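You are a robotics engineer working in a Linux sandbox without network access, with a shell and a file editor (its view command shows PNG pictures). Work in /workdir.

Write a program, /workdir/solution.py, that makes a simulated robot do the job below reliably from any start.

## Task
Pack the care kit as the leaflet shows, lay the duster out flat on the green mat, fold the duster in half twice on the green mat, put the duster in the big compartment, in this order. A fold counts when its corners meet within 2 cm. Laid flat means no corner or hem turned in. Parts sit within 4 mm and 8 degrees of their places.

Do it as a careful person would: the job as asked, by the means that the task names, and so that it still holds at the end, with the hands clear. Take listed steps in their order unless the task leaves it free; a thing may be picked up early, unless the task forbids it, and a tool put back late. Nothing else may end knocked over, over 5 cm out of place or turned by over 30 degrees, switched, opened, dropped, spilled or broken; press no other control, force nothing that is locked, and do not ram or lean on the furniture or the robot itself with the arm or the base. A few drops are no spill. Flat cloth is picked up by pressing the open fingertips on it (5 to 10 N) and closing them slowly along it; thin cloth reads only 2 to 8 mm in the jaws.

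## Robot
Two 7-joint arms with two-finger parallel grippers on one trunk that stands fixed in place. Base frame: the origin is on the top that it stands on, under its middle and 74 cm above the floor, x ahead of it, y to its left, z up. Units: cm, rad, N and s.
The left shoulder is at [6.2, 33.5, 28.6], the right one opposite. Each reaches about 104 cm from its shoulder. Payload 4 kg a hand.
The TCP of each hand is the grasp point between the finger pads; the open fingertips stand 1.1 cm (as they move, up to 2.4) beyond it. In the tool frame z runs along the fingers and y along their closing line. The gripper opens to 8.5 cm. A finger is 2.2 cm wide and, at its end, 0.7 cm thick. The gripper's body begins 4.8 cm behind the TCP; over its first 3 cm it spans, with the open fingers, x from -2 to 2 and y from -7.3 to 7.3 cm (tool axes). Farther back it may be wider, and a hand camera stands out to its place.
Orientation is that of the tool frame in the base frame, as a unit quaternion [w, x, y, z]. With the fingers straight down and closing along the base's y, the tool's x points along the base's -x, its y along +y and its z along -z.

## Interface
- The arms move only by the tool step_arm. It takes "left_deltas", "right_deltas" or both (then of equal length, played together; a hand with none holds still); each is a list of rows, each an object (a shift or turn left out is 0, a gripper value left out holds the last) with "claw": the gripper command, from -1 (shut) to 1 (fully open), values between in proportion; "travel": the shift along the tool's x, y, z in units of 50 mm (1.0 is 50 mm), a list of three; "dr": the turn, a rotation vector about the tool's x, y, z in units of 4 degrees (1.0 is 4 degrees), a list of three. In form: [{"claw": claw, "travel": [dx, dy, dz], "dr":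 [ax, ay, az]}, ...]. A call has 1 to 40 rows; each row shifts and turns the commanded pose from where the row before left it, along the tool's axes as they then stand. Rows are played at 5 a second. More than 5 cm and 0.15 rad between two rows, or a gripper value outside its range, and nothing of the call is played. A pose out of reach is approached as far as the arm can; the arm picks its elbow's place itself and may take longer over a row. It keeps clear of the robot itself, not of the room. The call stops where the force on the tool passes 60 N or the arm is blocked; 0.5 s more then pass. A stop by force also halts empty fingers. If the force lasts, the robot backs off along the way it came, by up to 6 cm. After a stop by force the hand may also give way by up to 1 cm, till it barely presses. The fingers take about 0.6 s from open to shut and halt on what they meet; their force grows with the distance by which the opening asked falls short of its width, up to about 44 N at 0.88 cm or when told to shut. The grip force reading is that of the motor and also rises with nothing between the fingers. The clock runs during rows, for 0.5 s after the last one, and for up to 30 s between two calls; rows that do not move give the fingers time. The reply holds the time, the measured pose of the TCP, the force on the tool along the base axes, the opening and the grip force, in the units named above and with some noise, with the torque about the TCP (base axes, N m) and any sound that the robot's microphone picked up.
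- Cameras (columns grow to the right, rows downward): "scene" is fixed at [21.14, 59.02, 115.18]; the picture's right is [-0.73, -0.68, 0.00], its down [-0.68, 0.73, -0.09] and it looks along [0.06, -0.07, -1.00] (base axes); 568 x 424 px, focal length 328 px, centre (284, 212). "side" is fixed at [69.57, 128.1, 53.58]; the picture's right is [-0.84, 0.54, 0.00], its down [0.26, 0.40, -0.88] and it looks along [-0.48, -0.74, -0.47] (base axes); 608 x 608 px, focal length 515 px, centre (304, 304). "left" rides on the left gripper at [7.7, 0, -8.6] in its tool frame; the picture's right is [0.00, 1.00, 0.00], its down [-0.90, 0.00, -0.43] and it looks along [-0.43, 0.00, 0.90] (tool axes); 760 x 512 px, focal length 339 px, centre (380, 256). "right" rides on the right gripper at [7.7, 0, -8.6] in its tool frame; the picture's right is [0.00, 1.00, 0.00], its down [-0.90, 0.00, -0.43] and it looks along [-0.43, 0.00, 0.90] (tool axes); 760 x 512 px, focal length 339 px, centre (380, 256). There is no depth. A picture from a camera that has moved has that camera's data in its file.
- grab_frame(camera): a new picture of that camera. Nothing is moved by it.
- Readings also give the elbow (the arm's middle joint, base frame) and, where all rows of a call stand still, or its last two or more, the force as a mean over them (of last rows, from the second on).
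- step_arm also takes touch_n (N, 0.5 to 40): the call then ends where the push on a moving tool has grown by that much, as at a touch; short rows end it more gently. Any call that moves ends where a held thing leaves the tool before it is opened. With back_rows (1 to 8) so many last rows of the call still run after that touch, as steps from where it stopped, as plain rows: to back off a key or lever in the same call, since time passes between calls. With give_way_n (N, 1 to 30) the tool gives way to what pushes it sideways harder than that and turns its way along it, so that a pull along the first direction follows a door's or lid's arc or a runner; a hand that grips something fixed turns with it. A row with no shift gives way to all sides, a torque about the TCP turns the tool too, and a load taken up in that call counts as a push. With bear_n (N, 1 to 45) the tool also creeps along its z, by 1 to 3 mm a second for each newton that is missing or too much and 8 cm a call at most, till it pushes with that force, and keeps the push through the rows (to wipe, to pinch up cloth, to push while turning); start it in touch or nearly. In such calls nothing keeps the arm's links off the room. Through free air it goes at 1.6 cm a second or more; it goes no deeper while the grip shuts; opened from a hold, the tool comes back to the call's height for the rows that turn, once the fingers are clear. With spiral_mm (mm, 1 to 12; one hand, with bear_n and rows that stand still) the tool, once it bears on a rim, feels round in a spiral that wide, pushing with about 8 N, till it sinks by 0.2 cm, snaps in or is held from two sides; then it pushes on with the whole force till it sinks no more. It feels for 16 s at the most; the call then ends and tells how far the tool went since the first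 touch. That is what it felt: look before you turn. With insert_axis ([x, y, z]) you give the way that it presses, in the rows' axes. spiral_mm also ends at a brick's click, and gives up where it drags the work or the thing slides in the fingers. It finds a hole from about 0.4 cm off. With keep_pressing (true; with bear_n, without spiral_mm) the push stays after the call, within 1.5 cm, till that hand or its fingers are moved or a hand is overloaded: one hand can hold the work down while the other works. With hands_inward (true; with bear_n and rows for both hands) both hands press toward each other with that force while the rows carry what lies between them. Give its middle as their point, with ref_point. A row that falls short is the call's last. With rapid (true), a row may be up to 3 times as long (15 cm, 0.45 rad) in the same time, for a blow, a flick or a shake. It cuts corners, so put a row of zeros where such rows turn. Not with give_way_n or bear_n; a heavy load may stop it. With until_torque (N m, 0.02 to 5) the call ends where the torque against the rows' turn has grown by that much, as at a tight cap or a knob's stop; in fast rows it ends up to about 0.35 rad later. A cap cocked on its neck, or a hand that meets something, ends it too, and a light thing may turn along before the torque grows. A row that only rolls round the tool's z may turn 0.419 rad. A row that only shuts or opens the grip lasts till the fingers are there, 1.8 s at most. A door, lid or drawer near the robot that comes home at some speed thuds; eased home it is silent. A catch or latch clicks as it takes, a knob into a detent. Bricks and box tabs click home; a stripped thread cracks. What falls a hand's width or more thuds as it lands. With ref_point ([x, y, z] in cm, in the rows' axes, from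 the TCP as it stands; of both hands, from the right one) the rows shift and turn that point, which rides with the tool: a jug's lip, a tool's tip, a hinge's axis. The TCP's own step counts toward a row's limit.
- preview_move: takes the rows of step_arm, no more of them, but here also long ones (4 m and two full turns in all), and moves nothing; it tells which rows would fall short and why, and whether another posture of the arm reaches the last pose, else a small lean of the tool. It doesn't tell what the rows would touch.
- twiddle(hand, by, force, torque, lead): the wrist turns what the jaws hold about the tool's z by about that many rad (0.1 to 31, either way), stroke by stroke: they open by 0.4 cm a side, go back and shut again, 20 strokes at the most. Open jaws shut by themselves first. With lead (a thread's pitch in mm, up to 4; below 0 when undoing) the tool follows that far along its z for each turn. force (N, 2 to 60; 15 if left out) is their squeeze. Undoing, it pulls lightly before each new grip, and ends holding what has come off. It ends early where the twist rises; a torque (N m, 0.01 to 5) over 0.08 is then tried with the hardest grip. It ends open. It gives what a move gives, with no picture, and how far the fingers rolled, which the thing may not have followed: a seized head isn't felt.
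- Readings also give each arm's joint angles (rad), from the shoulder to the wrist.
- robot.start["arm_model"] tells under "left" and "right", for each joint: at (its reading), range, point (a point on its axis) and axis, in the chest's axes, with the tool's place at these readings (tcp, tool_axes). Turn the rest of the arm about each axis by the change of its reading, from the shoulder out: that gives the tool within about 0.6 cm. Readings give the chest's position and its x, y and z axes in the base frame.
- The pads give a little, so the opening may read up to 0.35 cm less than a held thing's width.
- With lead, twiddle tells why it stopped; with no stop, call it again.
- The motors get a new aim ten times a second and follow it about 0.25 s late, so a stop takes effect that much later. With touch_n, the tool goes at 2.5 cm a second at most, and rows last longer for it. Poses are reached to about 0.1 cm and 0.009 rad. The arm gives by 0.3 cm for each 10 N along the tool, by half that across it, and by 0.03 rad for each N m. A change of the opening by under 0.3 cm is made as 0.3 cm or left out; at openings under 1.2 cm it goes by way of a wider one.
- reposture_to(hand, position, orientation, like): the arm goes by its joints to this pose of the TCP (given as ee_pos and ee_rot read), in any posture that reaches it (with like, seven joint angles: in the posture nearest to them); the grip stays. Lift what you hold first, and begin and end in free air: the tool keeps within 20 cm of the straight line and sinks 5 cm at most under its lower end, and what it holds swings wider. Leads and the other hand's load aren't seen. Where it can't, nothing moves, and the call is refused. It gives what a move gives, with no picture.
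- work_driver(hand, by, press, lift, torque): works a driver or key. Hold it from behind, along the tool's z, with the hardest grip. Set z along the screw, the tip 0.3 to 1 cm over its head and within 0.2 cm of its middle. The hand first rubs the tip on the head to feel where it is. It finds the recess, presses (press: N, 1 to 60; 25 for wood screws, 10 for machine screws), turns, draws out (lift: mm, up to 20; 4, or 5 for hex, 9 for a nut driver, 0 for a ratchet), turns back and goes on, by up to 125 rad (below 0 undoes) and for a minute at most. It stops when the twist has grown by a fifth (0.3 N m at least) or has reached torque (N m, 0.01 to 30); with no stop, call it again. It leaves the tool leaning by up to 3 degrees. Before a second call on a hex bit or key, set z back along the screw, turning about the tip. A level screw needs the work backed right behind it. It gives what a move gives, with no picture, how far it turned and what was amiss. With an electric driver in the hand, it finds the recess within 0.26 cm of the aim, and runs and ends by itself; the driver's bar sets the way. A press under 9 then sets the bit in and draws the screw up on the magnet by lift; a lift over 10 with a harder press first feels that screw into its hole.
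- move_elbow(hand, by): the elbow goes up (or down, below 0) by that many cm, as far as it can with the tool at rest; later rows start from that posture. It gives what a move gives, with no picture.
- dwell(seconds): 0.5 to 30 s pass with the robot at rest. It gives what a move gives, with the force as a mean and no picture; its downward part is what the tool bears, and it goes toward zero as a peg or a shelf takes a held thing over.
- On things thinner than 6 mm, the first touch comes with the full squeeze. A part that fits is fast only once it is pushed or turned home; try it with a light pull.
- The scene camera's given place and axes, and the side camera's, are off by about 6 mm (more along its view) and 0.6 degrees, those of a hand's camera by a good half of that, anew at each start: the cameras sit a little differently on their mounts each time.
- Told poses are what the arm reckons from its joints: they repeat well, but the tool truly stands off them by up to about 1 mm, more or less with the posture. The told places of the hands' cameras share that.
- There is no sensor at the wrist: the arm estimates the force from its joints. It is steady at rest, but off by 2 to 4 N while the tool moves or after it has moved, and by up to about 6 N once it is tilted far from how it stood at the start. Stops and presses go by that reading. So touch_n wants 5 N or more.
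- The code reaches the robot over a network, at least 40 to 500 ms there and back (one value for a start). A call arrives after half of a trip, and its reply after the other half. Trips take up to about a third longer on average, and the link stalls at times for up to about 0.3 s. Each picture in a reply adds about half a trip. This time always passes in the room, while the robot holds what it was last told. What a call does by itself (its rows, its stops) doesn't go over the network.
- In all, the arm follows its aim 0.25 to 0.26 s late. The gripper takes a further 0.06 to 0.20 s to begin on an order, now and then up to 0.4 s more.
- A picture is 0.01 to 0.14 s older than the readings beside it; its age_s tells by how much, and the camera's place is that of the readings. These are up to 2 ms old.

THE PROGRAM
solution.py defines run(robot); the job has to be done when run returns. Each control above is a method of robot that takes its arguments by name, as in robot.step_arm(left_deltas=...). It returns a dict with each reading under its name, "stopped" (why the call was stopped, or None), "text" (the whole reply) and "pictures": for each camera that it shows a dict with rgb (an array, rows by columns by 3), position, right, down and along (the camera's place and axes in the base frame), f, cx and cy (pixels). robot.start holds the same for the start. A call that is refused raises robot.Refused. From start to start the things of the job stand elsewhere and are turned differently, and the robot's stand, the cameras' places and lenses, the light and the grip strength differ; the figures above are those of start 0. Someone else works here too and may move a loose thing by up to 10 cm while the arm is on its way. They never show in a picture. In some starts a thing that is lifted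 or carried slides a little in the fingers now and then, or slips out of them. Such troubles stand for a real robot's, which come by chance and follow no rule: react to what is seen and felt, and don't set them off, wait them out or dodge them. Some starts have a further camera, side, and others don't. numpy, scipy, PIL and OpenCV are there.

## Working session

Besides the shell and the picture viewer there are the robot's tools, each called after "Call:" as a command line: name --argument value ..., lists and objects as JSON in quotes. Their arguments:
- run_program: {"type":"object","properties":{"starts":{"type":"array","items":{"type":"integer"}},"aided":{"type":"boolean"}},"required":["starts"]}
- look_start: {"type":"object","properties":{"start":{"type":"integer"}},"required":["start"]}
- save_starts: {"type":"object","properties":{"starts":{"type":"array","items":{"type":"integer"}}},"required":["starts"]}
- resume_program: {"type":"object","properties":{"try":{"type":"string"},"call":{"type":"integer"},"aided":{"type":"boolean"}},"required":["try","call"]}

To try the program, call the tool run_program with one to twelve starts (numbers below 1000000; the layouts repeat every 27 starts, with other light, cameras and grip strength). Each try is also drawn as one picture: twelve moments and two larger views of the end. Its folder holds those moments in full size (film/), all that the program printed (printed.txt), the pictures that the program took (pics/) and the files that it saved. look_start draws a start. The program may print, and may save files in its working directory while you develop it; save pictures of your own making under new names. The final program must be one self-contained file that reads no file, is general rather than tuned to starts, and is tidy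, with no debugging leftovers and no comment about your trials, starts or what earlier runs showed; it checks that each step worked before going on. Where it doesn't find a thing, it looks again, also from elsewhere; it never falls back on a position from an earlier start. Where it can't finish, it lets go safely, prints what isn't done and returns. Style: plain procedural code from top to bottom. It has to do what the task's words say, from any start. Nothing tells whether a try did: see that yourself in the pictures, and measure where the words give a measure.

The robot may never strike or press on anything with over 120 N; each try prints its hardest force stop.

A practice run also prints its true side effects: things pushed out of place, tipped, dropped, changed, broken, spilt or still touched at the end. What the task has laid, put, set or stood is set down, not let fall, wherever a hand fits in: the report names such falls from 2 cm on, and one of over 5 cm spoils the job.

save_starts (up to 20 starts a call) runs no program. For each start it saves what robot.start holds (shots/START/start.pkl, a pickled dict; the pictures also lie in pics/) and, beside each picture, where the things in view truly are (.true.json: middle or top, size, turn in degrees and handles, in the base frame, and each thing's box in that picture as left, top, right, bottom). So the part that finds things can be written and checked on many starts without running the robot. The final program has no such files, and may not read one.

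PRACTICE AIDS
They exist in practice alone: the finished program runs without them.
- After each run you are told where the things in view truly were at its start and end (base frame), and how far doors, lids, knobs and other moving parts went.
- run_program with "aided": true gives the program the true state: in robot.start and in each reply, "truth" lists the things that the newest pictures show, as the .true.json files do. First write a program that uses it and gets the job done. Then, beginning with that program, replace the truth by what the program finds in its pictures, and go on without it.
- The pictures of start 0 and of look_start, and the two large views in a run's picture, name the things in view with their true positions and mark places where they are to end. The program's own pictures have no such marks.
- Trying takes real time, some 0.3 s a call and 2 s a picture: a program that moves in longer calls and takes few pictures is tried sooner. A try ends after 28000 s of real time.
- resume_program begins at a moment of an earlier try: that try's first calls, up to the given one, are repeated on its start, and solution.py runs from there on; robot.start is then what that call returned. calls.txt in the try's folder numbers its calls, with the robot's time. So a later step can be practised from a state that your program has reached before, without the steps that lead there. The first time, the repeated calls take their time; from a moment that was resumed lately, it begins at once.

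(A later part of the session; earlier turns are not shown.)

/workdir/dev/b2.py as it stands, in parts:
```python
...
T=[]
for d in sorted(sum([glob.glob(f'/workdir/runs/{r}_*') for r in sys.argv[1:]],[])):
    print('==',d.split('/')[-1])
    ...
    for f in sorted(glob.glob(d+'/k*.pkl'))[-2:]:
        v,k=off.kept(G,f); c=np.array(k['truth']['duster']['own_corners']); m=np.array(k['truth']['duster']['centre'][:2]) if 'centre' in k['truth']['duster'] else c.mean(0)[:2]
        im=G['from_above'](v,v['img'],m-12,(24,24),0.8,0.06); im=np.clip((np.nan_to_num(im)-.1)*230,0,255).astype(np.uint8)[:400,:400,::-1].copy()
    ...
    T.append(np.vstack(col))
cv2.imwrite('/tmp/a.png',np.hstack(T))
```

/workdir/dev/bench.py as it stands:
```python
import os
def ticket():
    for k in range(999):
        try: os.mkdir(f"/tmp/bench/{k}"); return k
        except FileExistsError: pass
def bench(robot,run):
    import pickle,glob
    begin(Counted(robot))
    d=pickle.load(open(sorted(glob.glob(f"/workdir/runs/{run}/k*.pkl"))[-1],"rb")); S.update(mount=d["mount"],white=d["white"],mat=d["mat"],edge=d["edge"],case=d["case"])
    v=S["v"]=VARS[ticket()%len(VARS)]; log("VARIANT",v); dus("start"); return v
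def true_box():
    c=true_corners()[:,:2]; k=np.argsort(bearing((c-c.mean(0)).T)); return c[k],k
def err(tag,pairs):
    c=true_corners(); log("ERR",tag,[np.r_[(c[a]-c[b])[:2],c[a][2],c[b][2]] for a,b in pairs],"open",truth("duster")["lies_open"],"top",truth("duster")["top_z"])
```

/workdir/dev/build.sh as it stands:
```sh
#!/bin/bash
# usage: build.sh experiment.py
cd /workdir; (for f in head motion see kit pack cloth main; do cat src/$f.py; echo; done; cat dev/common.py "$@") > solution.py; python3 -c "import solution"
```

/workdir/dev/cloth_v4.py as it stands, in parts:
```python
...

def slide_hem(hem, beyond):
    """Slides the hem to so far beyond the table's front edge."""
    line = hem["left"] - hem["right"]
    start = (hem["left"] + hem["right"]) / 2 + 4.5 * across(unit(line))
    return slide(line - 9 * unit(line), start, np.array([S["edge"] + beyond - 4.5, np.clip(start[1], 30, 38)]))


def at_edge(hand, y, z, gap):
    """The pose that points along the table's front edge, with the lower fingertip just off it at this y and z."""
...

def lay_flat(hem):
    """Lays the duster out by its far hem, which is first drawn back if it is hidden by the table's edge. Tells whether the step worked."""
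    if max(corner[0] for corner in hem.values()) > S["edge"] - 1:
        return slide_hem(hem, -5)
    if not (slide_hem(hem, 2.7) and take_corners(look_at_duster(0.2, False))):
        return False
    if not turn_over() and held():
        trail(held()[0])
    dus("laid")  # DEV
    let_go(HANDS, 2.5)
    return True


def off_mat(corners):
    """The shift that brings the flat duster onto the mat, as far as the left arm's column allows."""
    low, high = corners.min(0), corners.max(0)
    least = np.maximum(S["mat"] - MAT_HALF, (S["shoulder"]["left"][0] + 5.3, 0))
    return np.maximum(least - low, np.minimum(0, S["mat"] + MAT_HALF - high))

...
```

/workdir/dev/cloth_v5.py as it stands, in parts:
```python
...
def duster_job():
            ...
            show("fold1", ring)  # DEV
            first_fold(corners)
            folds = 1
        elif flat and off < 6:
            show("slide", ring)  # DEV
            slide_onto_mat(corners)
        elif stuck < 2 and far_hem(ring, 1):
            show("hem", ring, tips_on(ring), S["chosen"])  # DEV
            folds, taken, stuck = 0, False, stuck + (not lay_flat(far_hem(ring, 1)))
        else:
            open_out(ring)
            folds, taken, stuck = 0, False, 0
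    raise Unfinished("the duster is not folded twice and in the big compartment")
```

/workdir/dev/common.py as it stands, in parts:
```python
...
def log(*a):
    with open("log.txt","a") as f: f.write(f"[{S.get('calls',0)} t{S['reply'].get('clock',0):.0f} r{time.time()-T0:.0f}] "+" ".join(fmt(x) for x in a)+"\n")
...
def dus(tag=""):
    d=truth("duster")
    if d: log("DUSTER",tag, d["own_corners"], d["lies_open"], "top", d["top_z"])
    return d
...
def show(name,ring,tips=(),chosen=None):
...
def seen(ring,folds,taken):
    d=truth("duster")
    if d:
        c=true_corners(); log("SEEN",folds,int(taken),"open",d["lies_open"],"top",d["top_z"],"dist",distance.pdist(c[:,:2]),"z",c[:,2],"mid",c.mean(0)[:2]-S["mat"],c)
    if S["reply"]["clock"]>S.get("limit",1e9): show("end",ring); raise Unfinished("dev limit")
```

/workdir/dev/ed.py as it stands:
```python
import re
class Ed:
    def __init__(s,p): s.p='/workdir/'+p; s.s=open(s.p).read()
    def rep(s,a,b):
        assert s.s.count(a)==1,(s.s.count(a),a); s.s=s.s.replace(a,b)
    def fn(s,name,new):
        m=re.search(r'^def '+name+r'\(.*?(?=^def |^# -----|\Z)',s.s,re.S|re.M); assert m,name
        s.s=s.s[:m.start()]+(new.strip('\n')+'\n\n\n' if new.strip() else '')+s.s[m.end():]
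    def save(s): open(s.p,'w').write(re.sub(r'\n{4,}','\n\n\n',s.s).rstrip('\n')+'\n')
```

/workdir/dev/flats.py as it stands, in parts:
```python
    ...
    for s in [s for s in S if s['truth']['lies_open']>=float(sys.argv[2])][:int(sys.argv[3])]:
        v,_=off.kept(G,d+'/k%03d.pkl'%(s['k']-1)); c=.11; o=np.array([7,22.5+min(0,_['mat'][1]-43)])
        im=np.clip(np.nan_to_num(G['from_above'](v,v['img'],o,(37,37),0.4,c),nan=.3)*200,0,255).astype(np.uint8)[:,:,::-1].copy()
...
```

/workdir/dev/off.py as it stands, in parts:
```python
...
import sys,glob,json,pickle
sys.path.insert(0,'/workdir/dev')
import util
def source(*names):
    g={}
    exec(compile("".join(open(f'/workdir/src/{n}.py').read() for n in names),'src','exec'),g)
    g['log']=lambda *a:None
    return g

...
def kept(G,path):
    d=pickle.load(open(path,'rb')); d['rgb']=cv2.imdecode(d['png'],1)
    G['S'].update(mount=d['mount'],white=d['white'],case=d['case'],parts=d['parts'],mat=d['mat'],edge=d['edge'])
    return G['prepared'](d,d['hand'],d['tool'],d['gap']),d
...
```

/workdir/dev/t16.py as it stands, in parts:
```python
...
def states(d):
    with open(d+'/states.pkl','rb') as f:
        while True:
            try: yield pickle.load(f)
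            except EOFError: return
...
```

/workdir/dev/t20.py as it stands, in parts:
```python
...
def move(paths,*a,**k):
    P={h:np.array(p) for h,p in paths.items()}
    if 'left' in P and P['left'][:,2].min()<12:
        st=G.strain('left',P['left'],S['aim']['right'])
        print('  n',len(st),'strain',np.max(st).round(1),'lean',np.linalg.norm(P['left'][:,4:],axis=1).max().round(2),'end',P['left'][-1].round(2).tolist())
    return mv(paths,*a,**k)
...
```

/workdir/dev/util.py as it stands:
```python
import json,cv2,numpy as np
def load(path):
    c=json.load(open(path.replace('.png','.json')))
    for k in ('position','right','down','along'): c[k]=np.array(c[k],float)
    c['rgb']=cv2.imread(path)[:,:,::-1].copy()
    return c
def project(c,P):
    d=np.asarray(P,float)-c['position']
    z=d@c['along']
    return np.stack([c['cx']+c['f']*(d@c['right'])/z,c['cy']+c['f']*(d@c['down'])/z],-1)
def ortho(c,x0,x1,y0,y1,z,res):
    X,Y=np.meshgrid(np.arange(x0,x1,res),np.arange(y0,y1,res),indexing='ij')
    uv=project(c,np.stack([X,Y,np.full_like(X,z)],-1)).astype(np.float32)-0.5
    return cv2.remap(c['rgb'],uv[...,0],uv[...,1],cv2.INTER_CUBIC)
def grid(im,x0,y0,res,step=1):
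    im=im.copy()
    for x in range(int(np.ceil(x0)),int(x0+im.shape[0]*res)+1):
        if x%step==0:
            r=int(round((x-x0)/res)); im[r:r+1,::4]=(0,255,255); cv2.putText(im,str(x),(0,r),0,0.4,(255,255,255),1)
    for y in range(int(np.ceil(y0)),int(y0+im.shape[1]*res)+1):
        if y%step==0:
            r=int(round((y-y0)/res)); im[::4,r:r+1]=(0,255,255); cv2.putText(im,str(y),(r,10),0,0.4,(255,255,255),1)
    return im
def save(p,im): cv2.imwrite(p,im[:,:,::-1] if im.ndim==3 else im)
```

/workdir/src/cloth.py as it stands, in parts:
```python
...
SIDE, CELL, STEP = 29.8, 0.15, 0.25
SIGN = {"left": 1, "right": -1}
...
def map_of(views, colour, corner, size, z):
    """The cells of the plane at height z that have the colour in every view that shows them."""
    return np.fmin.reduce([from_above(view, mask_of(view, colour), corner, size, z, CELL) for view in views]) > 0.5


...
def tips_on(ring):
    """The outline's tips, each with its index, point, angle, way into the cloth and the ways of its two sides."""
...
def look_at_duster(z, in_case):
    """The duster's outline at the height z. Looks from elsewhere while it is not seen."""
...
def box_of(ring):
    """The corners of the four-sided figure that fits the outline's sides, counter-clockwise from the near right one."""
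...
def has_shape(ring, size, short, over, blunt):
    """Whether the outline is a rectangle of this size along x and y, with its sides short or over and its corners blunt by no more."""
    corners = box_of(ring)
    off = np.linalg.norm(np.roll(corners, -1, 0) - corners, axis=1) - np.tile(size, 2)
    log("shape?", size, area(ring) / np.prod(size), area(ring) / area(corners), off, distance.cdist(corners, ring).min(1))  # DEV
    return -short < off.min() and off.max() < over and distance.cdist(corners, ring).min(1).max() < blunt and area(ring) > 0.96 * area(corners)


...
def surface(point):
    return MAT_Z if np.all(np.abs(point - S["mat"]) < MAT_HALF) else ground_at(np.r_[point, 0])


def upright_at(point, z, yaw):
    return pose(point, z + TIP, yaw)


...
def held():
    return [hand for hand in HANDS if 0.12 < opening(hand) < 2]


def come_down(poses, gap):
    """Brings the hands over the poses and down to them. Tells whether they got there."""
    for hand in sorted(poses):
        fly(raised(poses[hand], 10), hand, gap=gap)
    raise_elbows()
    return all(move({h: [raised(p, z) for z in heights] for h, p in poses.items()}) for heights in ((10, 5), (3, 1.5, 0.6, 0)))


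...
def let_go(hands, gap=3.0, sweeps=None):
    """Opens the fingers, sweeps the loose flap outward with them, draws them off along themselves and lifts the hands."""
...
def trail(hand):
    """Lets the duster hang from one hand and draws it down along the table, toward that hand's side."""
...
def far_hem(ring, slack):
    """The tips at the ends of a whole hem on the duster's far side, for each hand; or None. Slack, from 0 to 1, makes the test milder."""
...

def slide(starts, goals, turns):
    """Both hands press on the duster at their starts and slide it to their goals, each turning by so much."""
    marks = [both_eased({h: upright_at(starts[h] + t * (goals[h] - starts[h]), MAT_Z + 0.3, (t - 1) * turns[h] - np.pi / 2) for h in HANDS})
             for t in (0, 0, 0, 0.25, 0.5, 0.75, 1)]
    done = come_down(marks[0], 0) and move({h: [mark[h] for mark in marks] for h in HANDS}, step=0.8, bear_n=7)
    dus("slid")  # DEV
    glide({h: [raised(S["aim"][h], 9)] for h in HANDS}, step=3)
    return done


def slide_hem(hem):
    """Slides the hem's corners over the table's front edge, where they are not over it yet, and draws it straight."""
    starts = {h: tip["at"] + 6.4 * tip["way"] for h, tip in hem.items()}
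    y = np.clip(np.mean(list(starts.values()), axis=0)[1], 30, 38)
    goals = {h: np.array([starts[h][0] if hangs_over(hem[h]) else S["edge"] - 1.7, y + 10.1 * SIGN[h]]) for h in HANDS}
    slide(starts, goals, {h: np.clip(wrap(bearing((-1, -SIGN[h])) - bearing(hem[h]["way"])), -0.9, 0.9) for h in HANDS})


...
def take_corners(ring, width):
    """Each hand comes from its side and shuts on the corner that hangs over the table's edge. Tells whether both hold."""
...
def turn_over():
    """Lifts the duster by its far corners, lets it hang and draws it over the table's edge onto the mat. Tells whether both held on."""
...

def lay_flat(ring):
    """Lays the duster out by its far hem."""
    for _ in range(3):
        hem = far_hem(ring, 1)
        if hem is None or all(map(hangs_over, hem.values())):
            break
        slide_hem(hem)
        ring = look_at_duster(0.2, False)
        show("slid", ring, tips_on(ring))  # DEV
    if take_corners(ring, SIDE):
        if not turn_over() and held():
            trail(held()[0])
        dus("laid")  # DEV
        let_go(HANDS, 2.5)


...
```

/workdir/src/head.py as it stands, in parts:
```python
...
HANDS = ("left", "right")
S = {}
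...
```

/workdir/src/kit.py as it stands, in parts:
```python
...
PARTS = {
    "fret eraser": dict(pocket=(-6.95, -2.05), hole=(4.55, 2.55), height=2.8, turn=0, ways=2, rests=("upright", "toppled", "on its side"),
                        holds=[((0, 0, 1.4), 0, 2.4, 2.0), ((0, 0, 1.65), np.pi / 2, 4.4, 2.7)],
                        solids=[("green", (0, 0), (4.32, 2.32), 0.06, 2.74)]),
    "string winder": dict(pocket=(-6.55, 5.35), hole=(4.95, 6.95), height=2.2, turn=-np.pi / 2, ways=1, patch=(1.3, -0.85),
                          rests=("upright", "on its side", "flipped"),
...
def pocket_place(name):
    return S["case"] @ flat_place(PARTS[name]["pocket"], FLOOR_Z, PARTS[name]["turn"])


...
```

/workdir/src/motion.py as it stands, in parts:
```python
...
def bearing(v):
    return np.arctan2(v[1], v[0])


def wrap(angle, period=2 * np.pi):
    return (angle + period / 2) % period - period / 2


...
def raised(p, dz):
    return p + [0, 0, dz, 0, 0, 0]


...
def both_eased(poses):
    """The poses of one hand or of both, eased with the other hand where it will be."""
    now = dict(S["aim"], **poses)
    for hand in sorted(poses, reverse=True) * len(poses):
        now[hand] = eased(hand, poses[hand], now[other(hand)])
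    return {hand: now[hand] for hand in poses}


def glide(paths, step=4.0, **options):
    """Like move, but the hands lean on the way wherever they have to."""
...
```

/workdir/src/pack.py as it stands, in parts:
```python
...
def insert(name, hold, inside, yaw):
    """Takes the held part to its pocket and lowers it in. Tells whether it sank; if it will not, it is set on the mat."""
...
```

```bash
cd /workdir; cat > dev/vs.py <<'EOF'
"""vs.py RUN_start:n ...: large top views of rounds"""
import sys; sys.path.insert(0,'/workdir/dev')
import off,glob,pickle,numpy as np,cv2
G=off.source('head','motion','see','kit','pack','cloth'); S=G['S']
def states(d):
    out=[]
    with open(d+'/states.pkl','rb') as f:
        while True:
            try: out.append(pickle.load(f))
            except EOFError: return out
T=[]
for a in sys.argv[1:]:
    r,ns=a.split(':'); d='/workdir/runs/'+r.replace('_','_start'); st={s['n']:s for s in states(d)}
    for n in ns.split(','):
        s=st[int(n)]; v,k=off.kept(G,d+'/k%03d.pkl'%s['k']); c=np.array(s['truth']['own_corners']) if s['truth'] else np.zeros((0,3)); m=(s['ring'].min(0)+s['ring'].max(0))/2
        im=G['from_above'](v,v['img'],m-20,(40,40),0.3,0.08); im=np.clip((np.nan_to_num(im)-.1)*230,0,255).astype(np.uint8)[:500,:500,::-1].copy()
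        f=lambda p:tuple(int(x) for x in ((np.array(p[:2])-m+20)/0.08)[::-1])
        for i,p in enumerate(c): cv2.circle(im,f(p),3,(255,0,0),-1); cv2.putText(im,'%.1f'%p[2],f(p),0,0.45,(255,255,255))
        for h,t in (s['chosen'] or {}).items(): cv2.circle(im,f(t['at']+6.4*t['way']),5,(0,0,255),1)
        cv2.putText(im,r+' '+n+' '+s['name'],(5,15),0,0.5,(0,0,255),2); T.append(im)
n=min(4,len(T)); T+=[np.zeros_like(T[0])]*(-len(T)%n)
cv2.imwrite('/tmp/a.png',np.vstack([np.hstack(T[i:i+n]) for i in range(0,len(T),n)]))
EOF
python3 dev/vs.py 063_89:4,5,10,11 063_72:10,11,12,13; grep -A8 "ROUND 4 hem" runs/063_start89/log.txt | cut -c1-420
```

```text
[192 t355 r739] ROUND 4 hem
[193 t359 r744] move {left: [[31.32 39.34 12.85 -1.71 0.00 0.00] [-0.18 0.17 0.04 0.00 -0.01 0.00] [0.00 0.40 0.20] 0.00 [-0.16 0.20 0.11 2.35 -0.03 0.60 -1.15] [14.19 34.92 69.79]]} None
[194 t363 r750] move {right: [[23.71 25.13 12.85 -1.99 0.03 0.03] [0.14 -0.31 -0.05 -0.00 -0.00 -0.01] [0.00 -0.60 -1.00] 0.00 [1.44 0.84 0.33 1.19 -0.25 1.12 0.04] [10.80 -1.91 56.60]]} None
[195 t365 r753] move {left: [[31.32 39.34 7.85 -1.71 0.00 0.00] [-0.19 0.09 0.03 0.00 -0.01 0.00] [-0.10 -0.50 0.30] 0.00 [-0.21 0.35 0.06 2.41 -0.04 0.38 -1.14] [20.11 36.52 68.09]], right: [[23.71 25.13 7.85 -1.99 0.03 0.03] [-0.01 -0.30 -0.05 -0.00 -0.00 -0.01] [0.70 -2.40 2.10] 0.00 [1.43 0.90 0.30 1.24 -0.26 1.01 0.05] [11.20 -0.40 54.69]]} None
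[196 t366 r756] move {left: [[31.32 39.34 2.85 -1.71 0.00 0.00] [-0.18 0.21 0.07 0.00 -0.01 0.00] [0.90 0.30 0.60] 0.00 [-0.23 0.53 0.03 2.46 -0.07 0.16 -1.11] [26.47 38.39 64.89]], right: [[23.71 25.13 2.85 -1.99 0.03 0.03] [0.01 -0.40 -0.12 -0.00 -0.00 -0.01] [0.00 -2.20 0.90] 0.00 [1.43 0.97 0.30 1.27 -0.29 0.91 0.07] [11.40 1.39 52.20]]} None
[197 t373 r790] move {left: [[43.71 42.37 2.85 -1.57 0.00 0.00] [-0.18 0.19 -0.33 0.01 -0.01 0.01] [-2.30 -0.60 7.80] 0.00 [-0.17 0.65 0.10 2.05 -0.13 0.45 -1.20] [31.22 37.91 61.90]], right: [[43.71 22.17 2.85 -1.57 0.00 0.00] [0.00 -0.04 -0.34 0.01 -0.00 -0.00] [-2.30 -0.60 6.00] 0.00 [1.02 1.14 0.16 0.86 -0.16 1.16 0.68] [26.30 -0.61 46.19]]} None
[197 t373 r790] DUSTER slid [[39.10 16.50 2.20] [30.40 43.30 0.50] [45.00 47.10 0.10] [46.30 17.90 -0.60]] 0.58 top 3.50
[198 t375 r796] move {left: [[43.71 42.37 11.85 -1.57 0.00 0.00] [-0.21 0.22 -0.58 0.01 -0.01 0.01] [0.30 0.50 -0.60] 0.00 [-0.13 0.46 0.16 1.99 -0.10 0.70 -1.23] [24.50 35.99 66.31]], right: [[43.71 22.17 11.85 -1.57 0.00 0.00] [0.03 -0.30 -0.94 0.00 -0.00 -0.01] [0.00 -1.80 0.40] 0.00 [1.02 1.04 0.15 0.78 -0.13 1.33 0.67] [25.49 -2.22 49.61]]} None
[199 t378 r802] move {right: [[32.11 -17.88 21.99 -1.57 -0.05 -0.05] [0.21 -0.16 -0.56 0.01 0.00 -0.00] [0.30 -0.30 0.40] 0.00 [0.73 0.15 0.22 2.03 -0.01 1.03 1.07] [11.20 -29.13 70.21]]} None
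```

View /tmp/a.png

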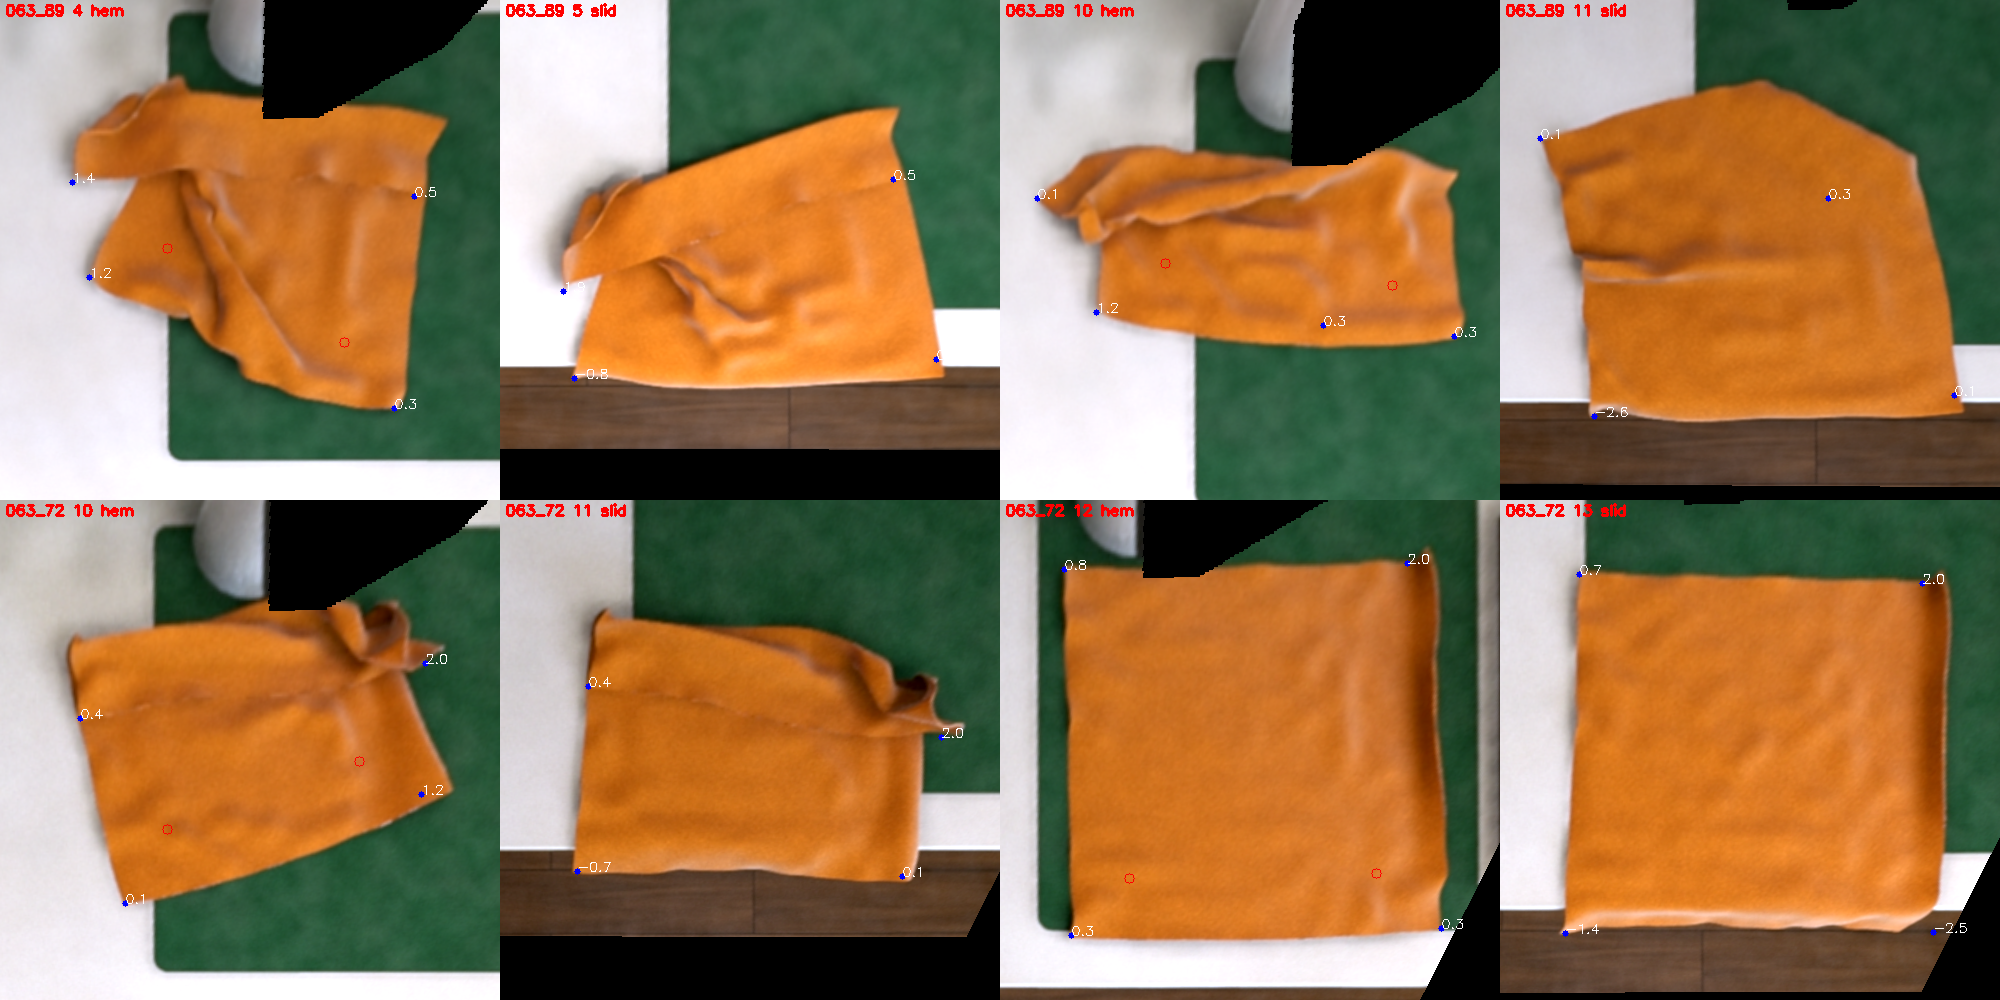

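```bash
cd /workdir; cat > /tmp/s.py <<'EOF'
import glob,re,numpy as np
num=lambda s:[float(x) for x in re.findall(r'-?\d+\.\d+',s)]
for d in sorted(glob.glob('/workdir/runs/0[3-6]*')):
    try: L=open(d+'/log.txt').read().split('\n')
    except: continue
    for i,l in enumerate(L):
        b=l.split('] ',1)[-1]
        if b.startswith('SEEN 0') and num(b)[0]>0.85:
            n=num(b); nxt=[x.split('] ',1)[-1] for x in L[i+1:i+4]]
            sh=[x for x in nxt if x.startswith('shape')]; rd=[x for x in nxt if x.startswith('ROUND')]
            print(d[14:],l.split(']')[0],n[0],'top',n[1],'z',n[8:12],sh[0][20:] if sh else '',rd[:1])
EOF
python3 /tmp/s.py | tail -32
```

```text
031_start33 [131 t359 r719 0.98 top 2.0 z [2.0, 1.4, 0.6, 1.4]  0.96 0.99 [-0.62 -0.62 -0.50 -0.51] [0.77 1.36 0.36 1.20] []
031_start33 [179 t504 r1049 0.99 top 1.8 z [1.5, 0.8, 1.0, 1.8]  ['ROUND 11 end']
031_start34 [50 t112 r177 0.9 top 2.0 z [0.1, 1.0, 0.7, 0.4]  0.89 0.99 [-3.40 -0.64 -0.74 -1.25] [1.05 0.53 0.70 1.99] []
031_start34 [66 t155 r250 0.95 top 2.3 z [1.5, 1.4, 2.3, 1.3]  0.91 0.98 [-1.22 -0.83 -0.50 -1.37] [0.33 1.13 1.93 1.10] []
031_start34 [82 t200 r348 0.98 top 1.9 z [1.0, 0.9, 0.3, 0.3]  0.95 0.98 [-0.61 0.11 -0.38 -1.09] [0.34 0.63 0.70 1.35] []
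031_start34 [98 t243 r460 1.0 top 1.8 z [0.4, 1.6, 1.8, 1.3]  0.99 0.99 [0.02 -0.36 -0.42 0.40] [0.31 0.18 1.44 1.30] []
031_start34 [114 t288 r617 1.0 top 1.6 z [0.3, 0.3, 0.1, 1.6]  0.95 0.97 [0.02 -0.58 -0.27 -0.19] [1.83 0.89 1.13 0.18] []
031_start34 [130 t335 r729 0.88 top 3.2 z [0.1, 2.0, 1.6, 0.9]  0.86 0.99 [-5.59 0.13 -0.95 -1.25] [0.32 1.33 0.59 1.02] []
031_start35 [96 t281 r517 0.99 top 1.9 z [0.6, 1.2, 0.1, 1.9]  0.94 0.99 [-0.52 -0.92 -0.42 -0.80] [2.89 0.55 0.81 0.16] []
031_start35 [109 t312 r577 0.97 top 1.9 z [0.5, 1.2, 0.1, 1.9]  0.93 0.98 [-0.99 -0.73 -0.30 -0.94] [2.79 0.82 2.15 0.16] []
031_start35 [159 t451 r940 1.0 top 1.3 z [0.5, 1.0, 0.3, 0.3]  0.96 1.00 [-0.79 -0.64 -0.44 -0.27] [1.34 0.50 1.04 0.04] []
031_start35 [172 t482 r988 0.98 top 1.8 z [0.5, 1.0, 0.8, 0.4]  ['ROUND 11 end']
031_start37 [66 t155 r257 0.97 top 1.8 z [0.5, 0.1, 1.5, 1.8]  0.91 0.99 [-3.46 -0.40 -0.04 -0.40] [0.13 0.78 1.32 2.00] []
031_start37 [83 t201 r353 0.97 top 2.8 z [2.8, 1.6, 0.3, 0.1]  0.94 0.99 [-1.41 -0.62 -0.77 -0.25] [1.25 0.59 1.06 1.44] []
031_start37 [99 t242 r467 0.99 top 2.0 z [0.3, 0.3, 1.7, 2.0]  0.95 0.99 [-0.15 0.12 -1.17 -0.94] [2.09 0.68 0.71 0.17] []
031_start37 [132 t324 r702 0.94 top 2.3 z [0.1, 1.5, 0.3, 0.1]  0.91 0.98 [-1.74 0.19 -0.30 -2.56] [1.79 1.49 0.93 1.85] []
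031_start37 [148 t367 r800 0.99 top 1.5 z [0.6, 0.1, 1.2, 1.5]  0.96 0.99 [-0.72 -0.13 -0.22 -0.75] [1.84 0.60 1.18 0.67] []
031_start37 [163 t408 r885 0.99 top 1.4 z [0.1, 1.4, 0.1, 0.1]  0.95 0.99 [-1.00 0.01 -0.63 -0.91] [0.07 1.42 0.84 1.89] []
031_start38 [82 t192 r351 0.99 top 1.9 z [1.3, 0.3, 1.4, 1.4]  0.95 1.00 [-1.25 -0.63 -0.65 -0.31] [1.04 1.09 0.80 0.30] ['ROUND 5 fold1']
051_start56 [127 t307 r1060 0.98 top 2.9 z [1.2, 1.0, 2.8, 0.1]  0.26 1.07 [-11.55 -1.39 -25.81 0.86] [1.04 0.45 0.15 0.21] ['ROUND 7 hem']
051_start57 [144 t344 r1217 0.98 top 1.4 z [1.1, 1.4, 0.8, 0.3]  0.97 0.99 [-0.89 -0.61 0.25 -0.45] [1.27 0.42 0.50 0.29] ['ROUND 8 hem']
051_start57 [169 t413 r1377 0.98 top 1.4 z [0.3, 0.3, 0.3, 0.5]  0.96 1.00 [-0.56 0.07 -0.01 -1.66] [0.37 1.02 0.41 0.30] ['ROUND 9 hem']
051_start57 [194 t482 r1552 1.0 top 2.1 z [1.6, 2.1, 0.3, 0.3]  ['ROUND 10 end']
052_start55 [110 t244 r1036 1.0 top 0.8 z [0.0, 0.8, 0.3, -0.2]  0.98 0.99 [0.16 -0.68 -0.41 -0.06] [0.34 0.90 0.51 0.41] ['ROUND 7 fold1']
052_start59 [156 t411 r1692 1.0 top 1.3 z [1.1, 0.5, 0.3, 0.2]  ['ROUND 11 end']
053_start65 [135 t332 r1232 0.98 top 1.1 z [0.6, 0.5, 1.0, 1.1]  ['ROUND 9 end']
053_start68 [141 t366 r922 1.0 top 1.7 z [0.2, 0.3, 1.7, 0.4]  ['ROUND 9 end']
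053_start69 [76 t179 r519 1.0 top 1.0 z [0.3, 0.7, 0.3, 0.7]  0.98 1.00 [-0.14 -0.79 -0.49 0.08] [0.32 0.61 0.26 0.19] ['ROUND 4 fold1']
053_start70 [98 t252 r696 1.0 top 1.6 z [1.6, 0.1, 0.3, 0.3]  0.97 1.00 [-0.07 -1.07 -0.39 -0.15] [0.82 0.54 0.43 0.20] ['ROUND 5 fold1']
053_start71 [89 t234 r701 1.0 top 0.9 z [0.2, 0.3, 0.6, 0.6]  0.98 1.00 [-0.15 -0.19 -0.61 -0.34] [0.31 0.86 0.32 0.45] ['ROUND 5 fold1']
063_start72 [300 t662 r1431 0.98 top 2.0 z [0.3, 0.8, 2.0, 0.3]  0.96 1.01 [0.03 -0.07 -0.11 -2.52] [0.15 0.49 0.73 0.22] ['ROUND 12 hem']
063_start83 [249 t498 r1087 0.88 top 2.0 z [-4.1, 2.0, 1.3, -4.0]  0.83 1.00 [-4.91 -0.73 -4.57 -0.27] [0.41 0.27 0.14 0.92] ['ROUND 9 hem']
```

```bash
cd /workdir; cat > /tmp/p.py <<'EOF'
import sys; sys.path.insert(0,'/workdir/dev')
from ed import Ed
e=Ed('src/cloth.py')
e.fn('slide','''
def slide(starts, goals, turns):
    """Both hands press on the duster at their starts and slide it to their goals, each turning by so much."""
    shares = np.r_[0, 0, 0, np.linspace(0, 1, 2 + int(max(np.linalg.norm(goals[h] - starts[h]) for h in HANDS) / 0.8))]
    spots = {h: starts[h] + shares[:, None] * (goals[h] - starts[h]) for h in HANDS}
    marks = [both_eased({h: upright_at(spots[h][k], surface(spots[h][k]) + 0.3, (t - 1) * turns[h] - np.pi / 2) for h in HANDS})
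             for k, t in enumerate(shares)]
    if come_down(marks[0], 0):
        move({h: [mark[h] for mark in marks] for h in HANDS}, step=1.2, bear_n=8)
    dus("slid")  # DEV
    glide({h: [raised(S["aim"][h], 9)] for h in HANDS}, step=3)
''')
e.fn('slide_hem','''
def slide_hem(hem, beyond):
    """Slides the hem's corners to so far beyond the table's front edge and draws it straight."""
    starts = {h: tip["at"] + 6.4 * tip["way"] for h, tip in hem.items()}
    y = np.clip(np.mean(list(starts.values()), axis=0)[1], 30, 38)
    slide(starts, {h: np.array([S["edge"] + beyond - 4.5, y + 10.1 * SIGN[h]]) for h in HANDS},
          {h: np.clip(wrap(bearing((-1, -SIGN[h])) - bearing(hem[h]["way"])), -0.9, 0.9) for h in HANDS})
''')
e.fn('hangs_over','')
e.fn('lay_flat','''
def lay_flat(hem):
    """Lays the duster out by its far hem. What hangs over the table's edge cannot be seen, so it is drawn back first."""
    for _ in range(3):
        if hem and max(tip["at"][0] for tip in hem.values()) > S["edge"] - 0.7:
            slide_hem(hem, -6)
            hem = far_hem(look_at_duster(0.3, False), 1)
        elif hem:
            slide_hem(hem, 2.5)
            ring = look_at_duster(0.2, False)
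            show("slid", ring, tips_on(ring))  # DEV
            if take_corners(ring, SIDE):
                if not turn_over() and held():
                    trail(held()[0])
                dus("laid")  # DEV
                let_go(HANDS, 2.5)
            return
''')
e.rep('            lay_flat(ring)\n','            lay_flat(far_hem(ring, 1))\n')
e.save()
EOF
python3 /tmp/p.py
cat > dev/e27.py <<'EOF'
VARS=[dict(a=1)]
def run(robot):
    v=bench(robot,"063_start72"); S["parts"]={n:pocket_place(n) for n in PARTS}
    ring=look_at_duster(0.4,False); c=box_of(ring); show("before",ring)
    a,b=c[3],c[2]
    for t,hold in ((0.12,0),(0.3,0),(0.5,4),(0.72,0)):
        q=a+t*(b-a)
        def P(dy,z): return upright_at(q+(0,dy),z,-np.pi)
        come_down({"left":P(-5,1.0)},0)
        move({"left":[P(-1.5,1.0),P(0.3,0.8),P(0.3,0.5)]},step=0.6)
        move({"left":[P(0.3,0.5)]*(4+5*hold)},bear_n=8); dus("pressed")
        move({"left":[P(0.3,3),P(0.3,8)]},step=1.5); dus("after")
    ring=look_at_duster(0.4,False); seen(ring,0,False); has_shape(ring,(SIDE,SIDE),1,1,1); show("after",ring)
EOF
rm -rf /tmp/bench/*; dev/build.sh dev/bench.py dev/e27.py; sed -n 298,302p runs/063_start72/calls.txt
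```

```text
298 658.1 s grab_frame
299 661.8 s step_arm
300 662.0 s grab_frame
301 667.2 s step_arm
302 670.7 s step_arm
```

Call:
resume_program --try "063_start72" --call 300 --aided true

```text
start 72: the program ran to its end; ended at 742 s after 35 calls; force stops 0; side effects: none; picture: runs/064_start72/film.png
truly, at the start (base frame, cm): string wax stick middle [18.9, 95.3, 3.2], turned 161.0 degrees; cleaner bottle middle [22.6, 87.5, 4.3], turned -144.0 degrees; lemon oil bottle middle [38.5, 92.3, 3.8], turned -163.0 degrees; pick tin middle [1.2, 90.6, 1.5], turned -65.0 degrees; steel slide middle [3.6, 74.3, 2.8], turned 118.0 degrees; fret eraser middle [16.2, 89.7, 1.4], turned 55.0 degrees; string winder middle [30.8, 91.6, 1.1], turned 80.0 degrees; duster middle [23.4, 13.4, 2.2], its own corners [[16.0, 8.2, 0.6], [19.5, 15.3, 0.1], [25.9, 21.5, 0.1], [26.5, 3.8, 0.1]], 21% lying open; green mat top [22.7, 43.0, 0.2], turned 90.0 degrees; big compartment top [30.2, 72.5, 0.6], turned 90.0 degrees; leaflet middle [-11.0, 63.1, 13.3], turned 85.0 degrees; care case middle [23.7, 72.5, 1.3], turned 90.0 degrees; folded teal t-shirt middle [25.0, -12.5, 3.1], turned 91.0 degrees; folded teal t-shirt middle [24.7, -12.9, 1.0], turned 89.0 degrees
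truly, at the end (base frame, cm): string wax stick middle [10.8, 73.6, 3.8], turned 163.0 degrees; cleaner bottle middle [10.8, 65.1, 4.9], turned -143.0 degrees; lemon oil bottle middle [10.8, 69.6, 4.4], turned -161.0 degrees; pick tin middle [10.8, 78.8, 2.1], turned -17.0 degrees; steel slide middle [16.8, 65.4, 3.4], turned 177.0 degrees; fret eraser middle [16.7, 70.2, 2.0], turned 90.0 degrees; string winder middle [17.1, 77.6, 1.7], turned 90.0 degrees; duster middle [26.4, 42.3, 0.4], its own corners [[41.2, 27.7, 0.3], [11.9, 27.3, 0.8], [11.5, 55.8, 2.0], [40.7, 57.3, 0.4]], 100% lying open; green mat top [22.7, 43.0, 0.2], turned 90.0 degrees; big compartment top [30.2, 72.5, 0.6], turned 90.0 degrees; folded teal t-shirt middle [25.0, -12.5, 3.1], turned 91.0 degrees; folded teal t-shirt middle [24.7, -12.9, 1.0], turned 89.0 degrees
```

```bash
cd /workdir; python3 dev/b2.py 064; python3 dev/vs.py 064_72:1,2
```

```text
== 064_start72
   VARIANT {a: 1}
   SHORT {left: [[14.88 49.98 8.35 -3.14 0.00 0.00] [14.99 49.97 11.48 -3.15 -0.00 0.00] [-1.86 0.21 -0.88 2.53 0.33 0.50 0.71]]} None left hand out of reach, approached as far as the arm can: row 2 (row 2: joint 4 at 
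   SHORT {left: [[14.88 55.28 2.85 -3.14 0.00 0.00] [15.02 51.30 8.95 -3.14 0.00 -0.01] [-2.08 0.82 -1.51 2.53 1.11 0.94 -0.27]]} None left hand out of reach, approached as far as the arm can: row 6 (row 6: joint 4 at 
   DUSTER pressed [[41.20 27.70 0.30] [11.90 27.30 0.80] [11.40 56.80 1.30] [40.60 57.30 0.40]] 1.00 top 1.50
   DUSTER after [[41.20 27.70 0.30] [11.90 27.30 0.80] [11.50 55.70 2.00] [40.60 57.30 0.40]] 1.00 top 2.00
   DUSTER pressed [[41.20 27.70 0.30] [11.90 27.30 0.80] [11.50 56.20 1.90] [40.60 57.30 0.40]] 1.00 top 1.90
   DUSTER after [[41.20 27.70 0.30] [11.90 27.30 0.80] [11.50 55.80 2.00] [40.60 57.30 0.40]] 1.00 top 2.00
   DUSTER pressed [[41.20 27.70 0.30] [11.90 27.30 0.80] [11.50 55.80 2.00] [40.60 57.30 0.40]] 1.00 top 2.00
   DUSTER after [[41.20 27.70 0.30] [11.90 27.30 0.80] [11.50 55.80 2.00] [40.60 57.30 0.40]] 1.00 top 2.00
   DUSTER pressed [[41.20 27.70 0.30] [11.90 27.30 0.80] [11.50 55.80 2.00] [40.70 57.30 0.40]] 1.00 top 2.00
   DUSTER after [[41.20 27.70 0.30] [11.90 27.30 0.80] [11.50 55.80 2.00] [40.70 57.30 0.40]] 1.00 top 2.00
   SEEN 0 0 open 1.00 top 2.00 dist [29.30 40.89 29.60 28.50 41.59 29.24] z [0.30 0.80 2.00 0.40] mid [3.58 -0.85] [[41.20 27.70 0.30] [11.90 27.30 0.80] [11.50 55.80 2.00] [40.70 57.30 0.40]]
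   shape? [29.80 29.80] 0.98 1.00 [-0.05 -0.18 -0.13 -0.78] [0.17 0.47 0.55 0.13]
```

View /tmp/a.png

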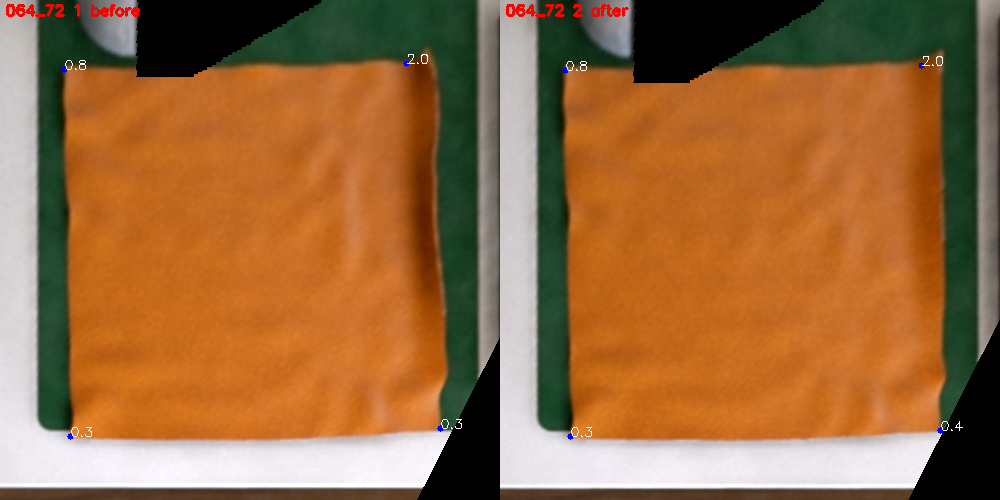

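```bash
cd /workdir; grep -h "sits\|down\|spiral" runs/063_start82/log.txt | cut -c1-170 | head -20; cat > /tmp/s.py <<'EOF'
import glob,pickle,sys,numpy as np
for d in sys.argv[1:]:
    last={}
    for f in sorted(glob.glob(f'/workdir/runs/{d}/k*.pkl')):
        k=pickle.load(open(f,'rb'))
        for n in ('string winder','care case'):
            t=k['truth'].get(n)
            if t and (n not in last or np.abs(np.subtract(t['centre'],last[n])).max()>0.12): print(d,f[-8:],k['by'],n,t['centre'],t.get('tilt')); last[n]=t['centre']
EOF
python3 /tmp/s.py 063_start82 063_start72; grep -h "SHORT" runs/063_start8[238]/log.txt | grep -v "changed by as much" | cut -c1-470
```

```text
[22 t48 r57] down fret eraser [0.03 -0.00 1.18] [0.40 -0.50 -0.40]
[23 t66 r86] spiral fret eraser [-0.01 0.03 0.02] [0.80 -3.90 9.50]
[30 t74 r97] sits fret eraser 0.85 0.13 2.01 [[0.09 0.02 0.00] 0.20 tilt 0/0]
[54 t128 r159] down string winder [0.04 0.17 0.71] [1.10 -0.80 -1.30]
[55 t135 r168] spiral string winder [0.15 -0.06 -0.26] [-0.80 -1.70 2.00]
[62 t143 r179] sits string winder 0.57 0.09 2.33 [[-0.21 0.19 -0.60] -0.60 tilt 0/16]
[72 t164 r205] down steel slide [0.05 0.01 0.02] [0.90 -0.60 4.50]
[79 t172 r216] sits steel slide 0.88 0.18 1.53 [[0.01 0.03 -0.05]  tilt 0/0]
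[89 t190 r239] down pick tin [0.03 -0.00 -0.06] [0.90 0.30 1.20]
[96 t197 r249] sits pick tin 0.88 0.08 0.48 [[-0.05 0.09 0.00]  tilt 0/0]
[106 t218 r279] down cleaner bottle [0.07 -0.09 0.06] [0.20 -2.00 2.80]
[113 t226 r291] sits cleaner bottle 0.76 0.09 0.12 [[-0.10 0.11 -0.05]  tilt 0/0]
[123 t250 r325] down lemon oil bottle [0.03 -0.06 0.29] [-0.60 0.00 3.10]
[130 t258 r340] sits lemon oil bottle 0.86 0.09 2.25 [[0.00 0.21 -0.05]  tilt 0/0]
[140 t279 r372] down string wax stick [-0.01 0.03 0.17] [0.20 -1.00 5.70]
[147 t288 r385] sits string wax stick 0.88 0.07 2.51 [[0.07 0.22 0.00]  tilt 0/0]
063_start82 k001.pkl ['view_from', 'find_case', 'run'] string winder [20.3, 88.8, 1.1] 0
063_start82 k001.pkl ['view_from', 'find_case', 'run'] care case [18.7, 72.5, 1.3] 0
063_start82 k011.pkl ['view_from', 'look_for', 'pack'] string winder [30.0, 90.6, 1.1] 0
063_start82 k015.pkl ['insert', 'pack', 'pack_kit'] string winder [12.4, 77.8, 4.4] 0
063_start82 k016.pkl ['view_from', 'sits', 'pack'] string winder [12.5, 77.4, 2.3] 16
063_start82 k016.pkl ['view_from', 'sits', 'pack'] care case [18.8, 72.3, 1.3] 0
063_start72 k001.pkl ['view_from', 'find_case', 'run'] string winder [30.8, 91.6, 1.1] 0
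063_start72 k001.pkl ['view_from', 'find_case', 'run'] care case [23.7, 72.5, 1.3] 0
063_start72 k011.pkl ['insert', 'pack', 'pack_kit'] string winder [17.2, 77.6, 4.4] 1
063_start72 k012.pkl ['view_from', 'sits', 'pack'] string winder [17.1, 77.4, 2.3] 11
063_start72 k018.pkl ['insert', 'pack', 'pack_kit'] string winder [17.1, 77.7, 4.5] 4
063_start72 k019.pkl ['view_from', 'sits', 'pack'] string winder [17.1, 77.6, 1.7] 0
063_start72 k067.pkl ['overview', 'look_at_duster', 'duster_job'] care case [23.6, 72.2, 1.3] 0
[355 t840 r1859] SHORT {right: [[24.46 9.03 3.85 -3.34 0.00 0.00] [19.82 35.22 34.04 -3.34 -0.00 0.25] [1.42 0.84 0.32 0.49 -0.32 1.58 -1.48]]} None right hand out of reach, approached as far as the arm can: row 13 (row 13: the arm would meet the other arm; short by 3.3 cm and 0.105 rad)
[360 t853 r1893] SHORT {left: [[7.97 29.55 15.84 -4.39 0.16 0.77] [16.00 37.82 20.96 -3.65 -0.43 -0.23] [-1.62 0.47 -1.50 2.25 0.27 1.33 0.40]]} None left hand out of reach, approached as far as the arm can: row 19 (row 19: the arm would meet the other arm; short by 0.3 cm and 0.07 rad)
[362 t855 r1897] SHORT {left: [[3.64 25.80 7.82 -4.89 0.12 0.66] [15.98 37.81 20.95 -3.65 -0.43 -0.23] [-1.62 0.47 -1.51 2.25 0.26 1.33 0.40]]} None left hand out of reach, approached as far as the arm can: row 1 (row 1: the arm would meet the other arm; short by 1.5 cm and 0.122 rad)
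[367 t873 r1946] SHORT {left: [[10.89 32.88 17.77 -4.86 0.34 0.39] [16.38 40.03 22.20 -3.98 0.42 -0.61] [-0.99 0.15 0.73 2.39 -0.39 1.37 2.81]]} None left hand out of reach, approached as far as the arm can: row 25 (row 25: the arm would meet the robot's body; short by 0.9 cm and 0.105 rad)
[368 t874 r1949] SHORT {left: [[2.63 26.47 7.70 -5.98 0.72 0.22] [15.43 39.17 21.68 -4.11 0.44 -0.56] [-1.03 0.09 0.74 2.44 -0.36 1.32 2.98]]} None left hand out of reach, approached as far as the arm can: row 2 (row 2: the arm would meet the robot's body; short by 1.1 cm and 0.122 rad)
[373 t890 r1988] SHORT {left: [[10.69 33.01 17.71 -5.00 0.24 0.12] [15.22 38.89 21.23 -4.28 0.23 -0.72] [-0.91 0.23 0.67 2.36 -0.33 1.37 2.95]]} None left hand out of reach, approached as far as the arm can: row 28 (row 28: the arm would meet the robot's body; short by 0.8 cm and 0.105 rad)
[374 t891 r1991] SHORT {left: [[2.20 26.33 7.61 -6.13 0.74 0.11] [14.75 38.41 20.88 -4.35 0.25 -0.69] [-0.93 0.19 0.67 2.39 -0.32 1.33 3.03]]} None left hand out of reach, approached as far as the arm can: row 1 (row 1: the arm would meet the robot's body; short by 0.5 cm and 0.052 rad)
[379 t908 r2030] SHORT {left: [[12.33 33.16 17.63 -4.61 0.30 0.68] [15.62 39.03 20.57 -4.12 0.25 -0.73] [-0.94 0.26 0.65 2.36 -0.35 1.35 2.83]]} None left hand out of reach, approached as far as the arm can: row 28 (row 28: the arm would meet the robot's body; short by 1.1 cm and 0.105 rad)
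[380 t909 r2032] SHORT {left: [[4.44 26.93 7.50 -5.68 0.62 0.42] [15.27 38.62 20.35 -4.17 0.26 -0.69] [-0.95 0.23 0.65 2.40 -0.34 1.32 2.88]]} None left hand out of reach, approached as far as the arm can: row 1 (row 1: the arm would meet the robot's body; short by 0.7 cm and 0.07 rad)
```

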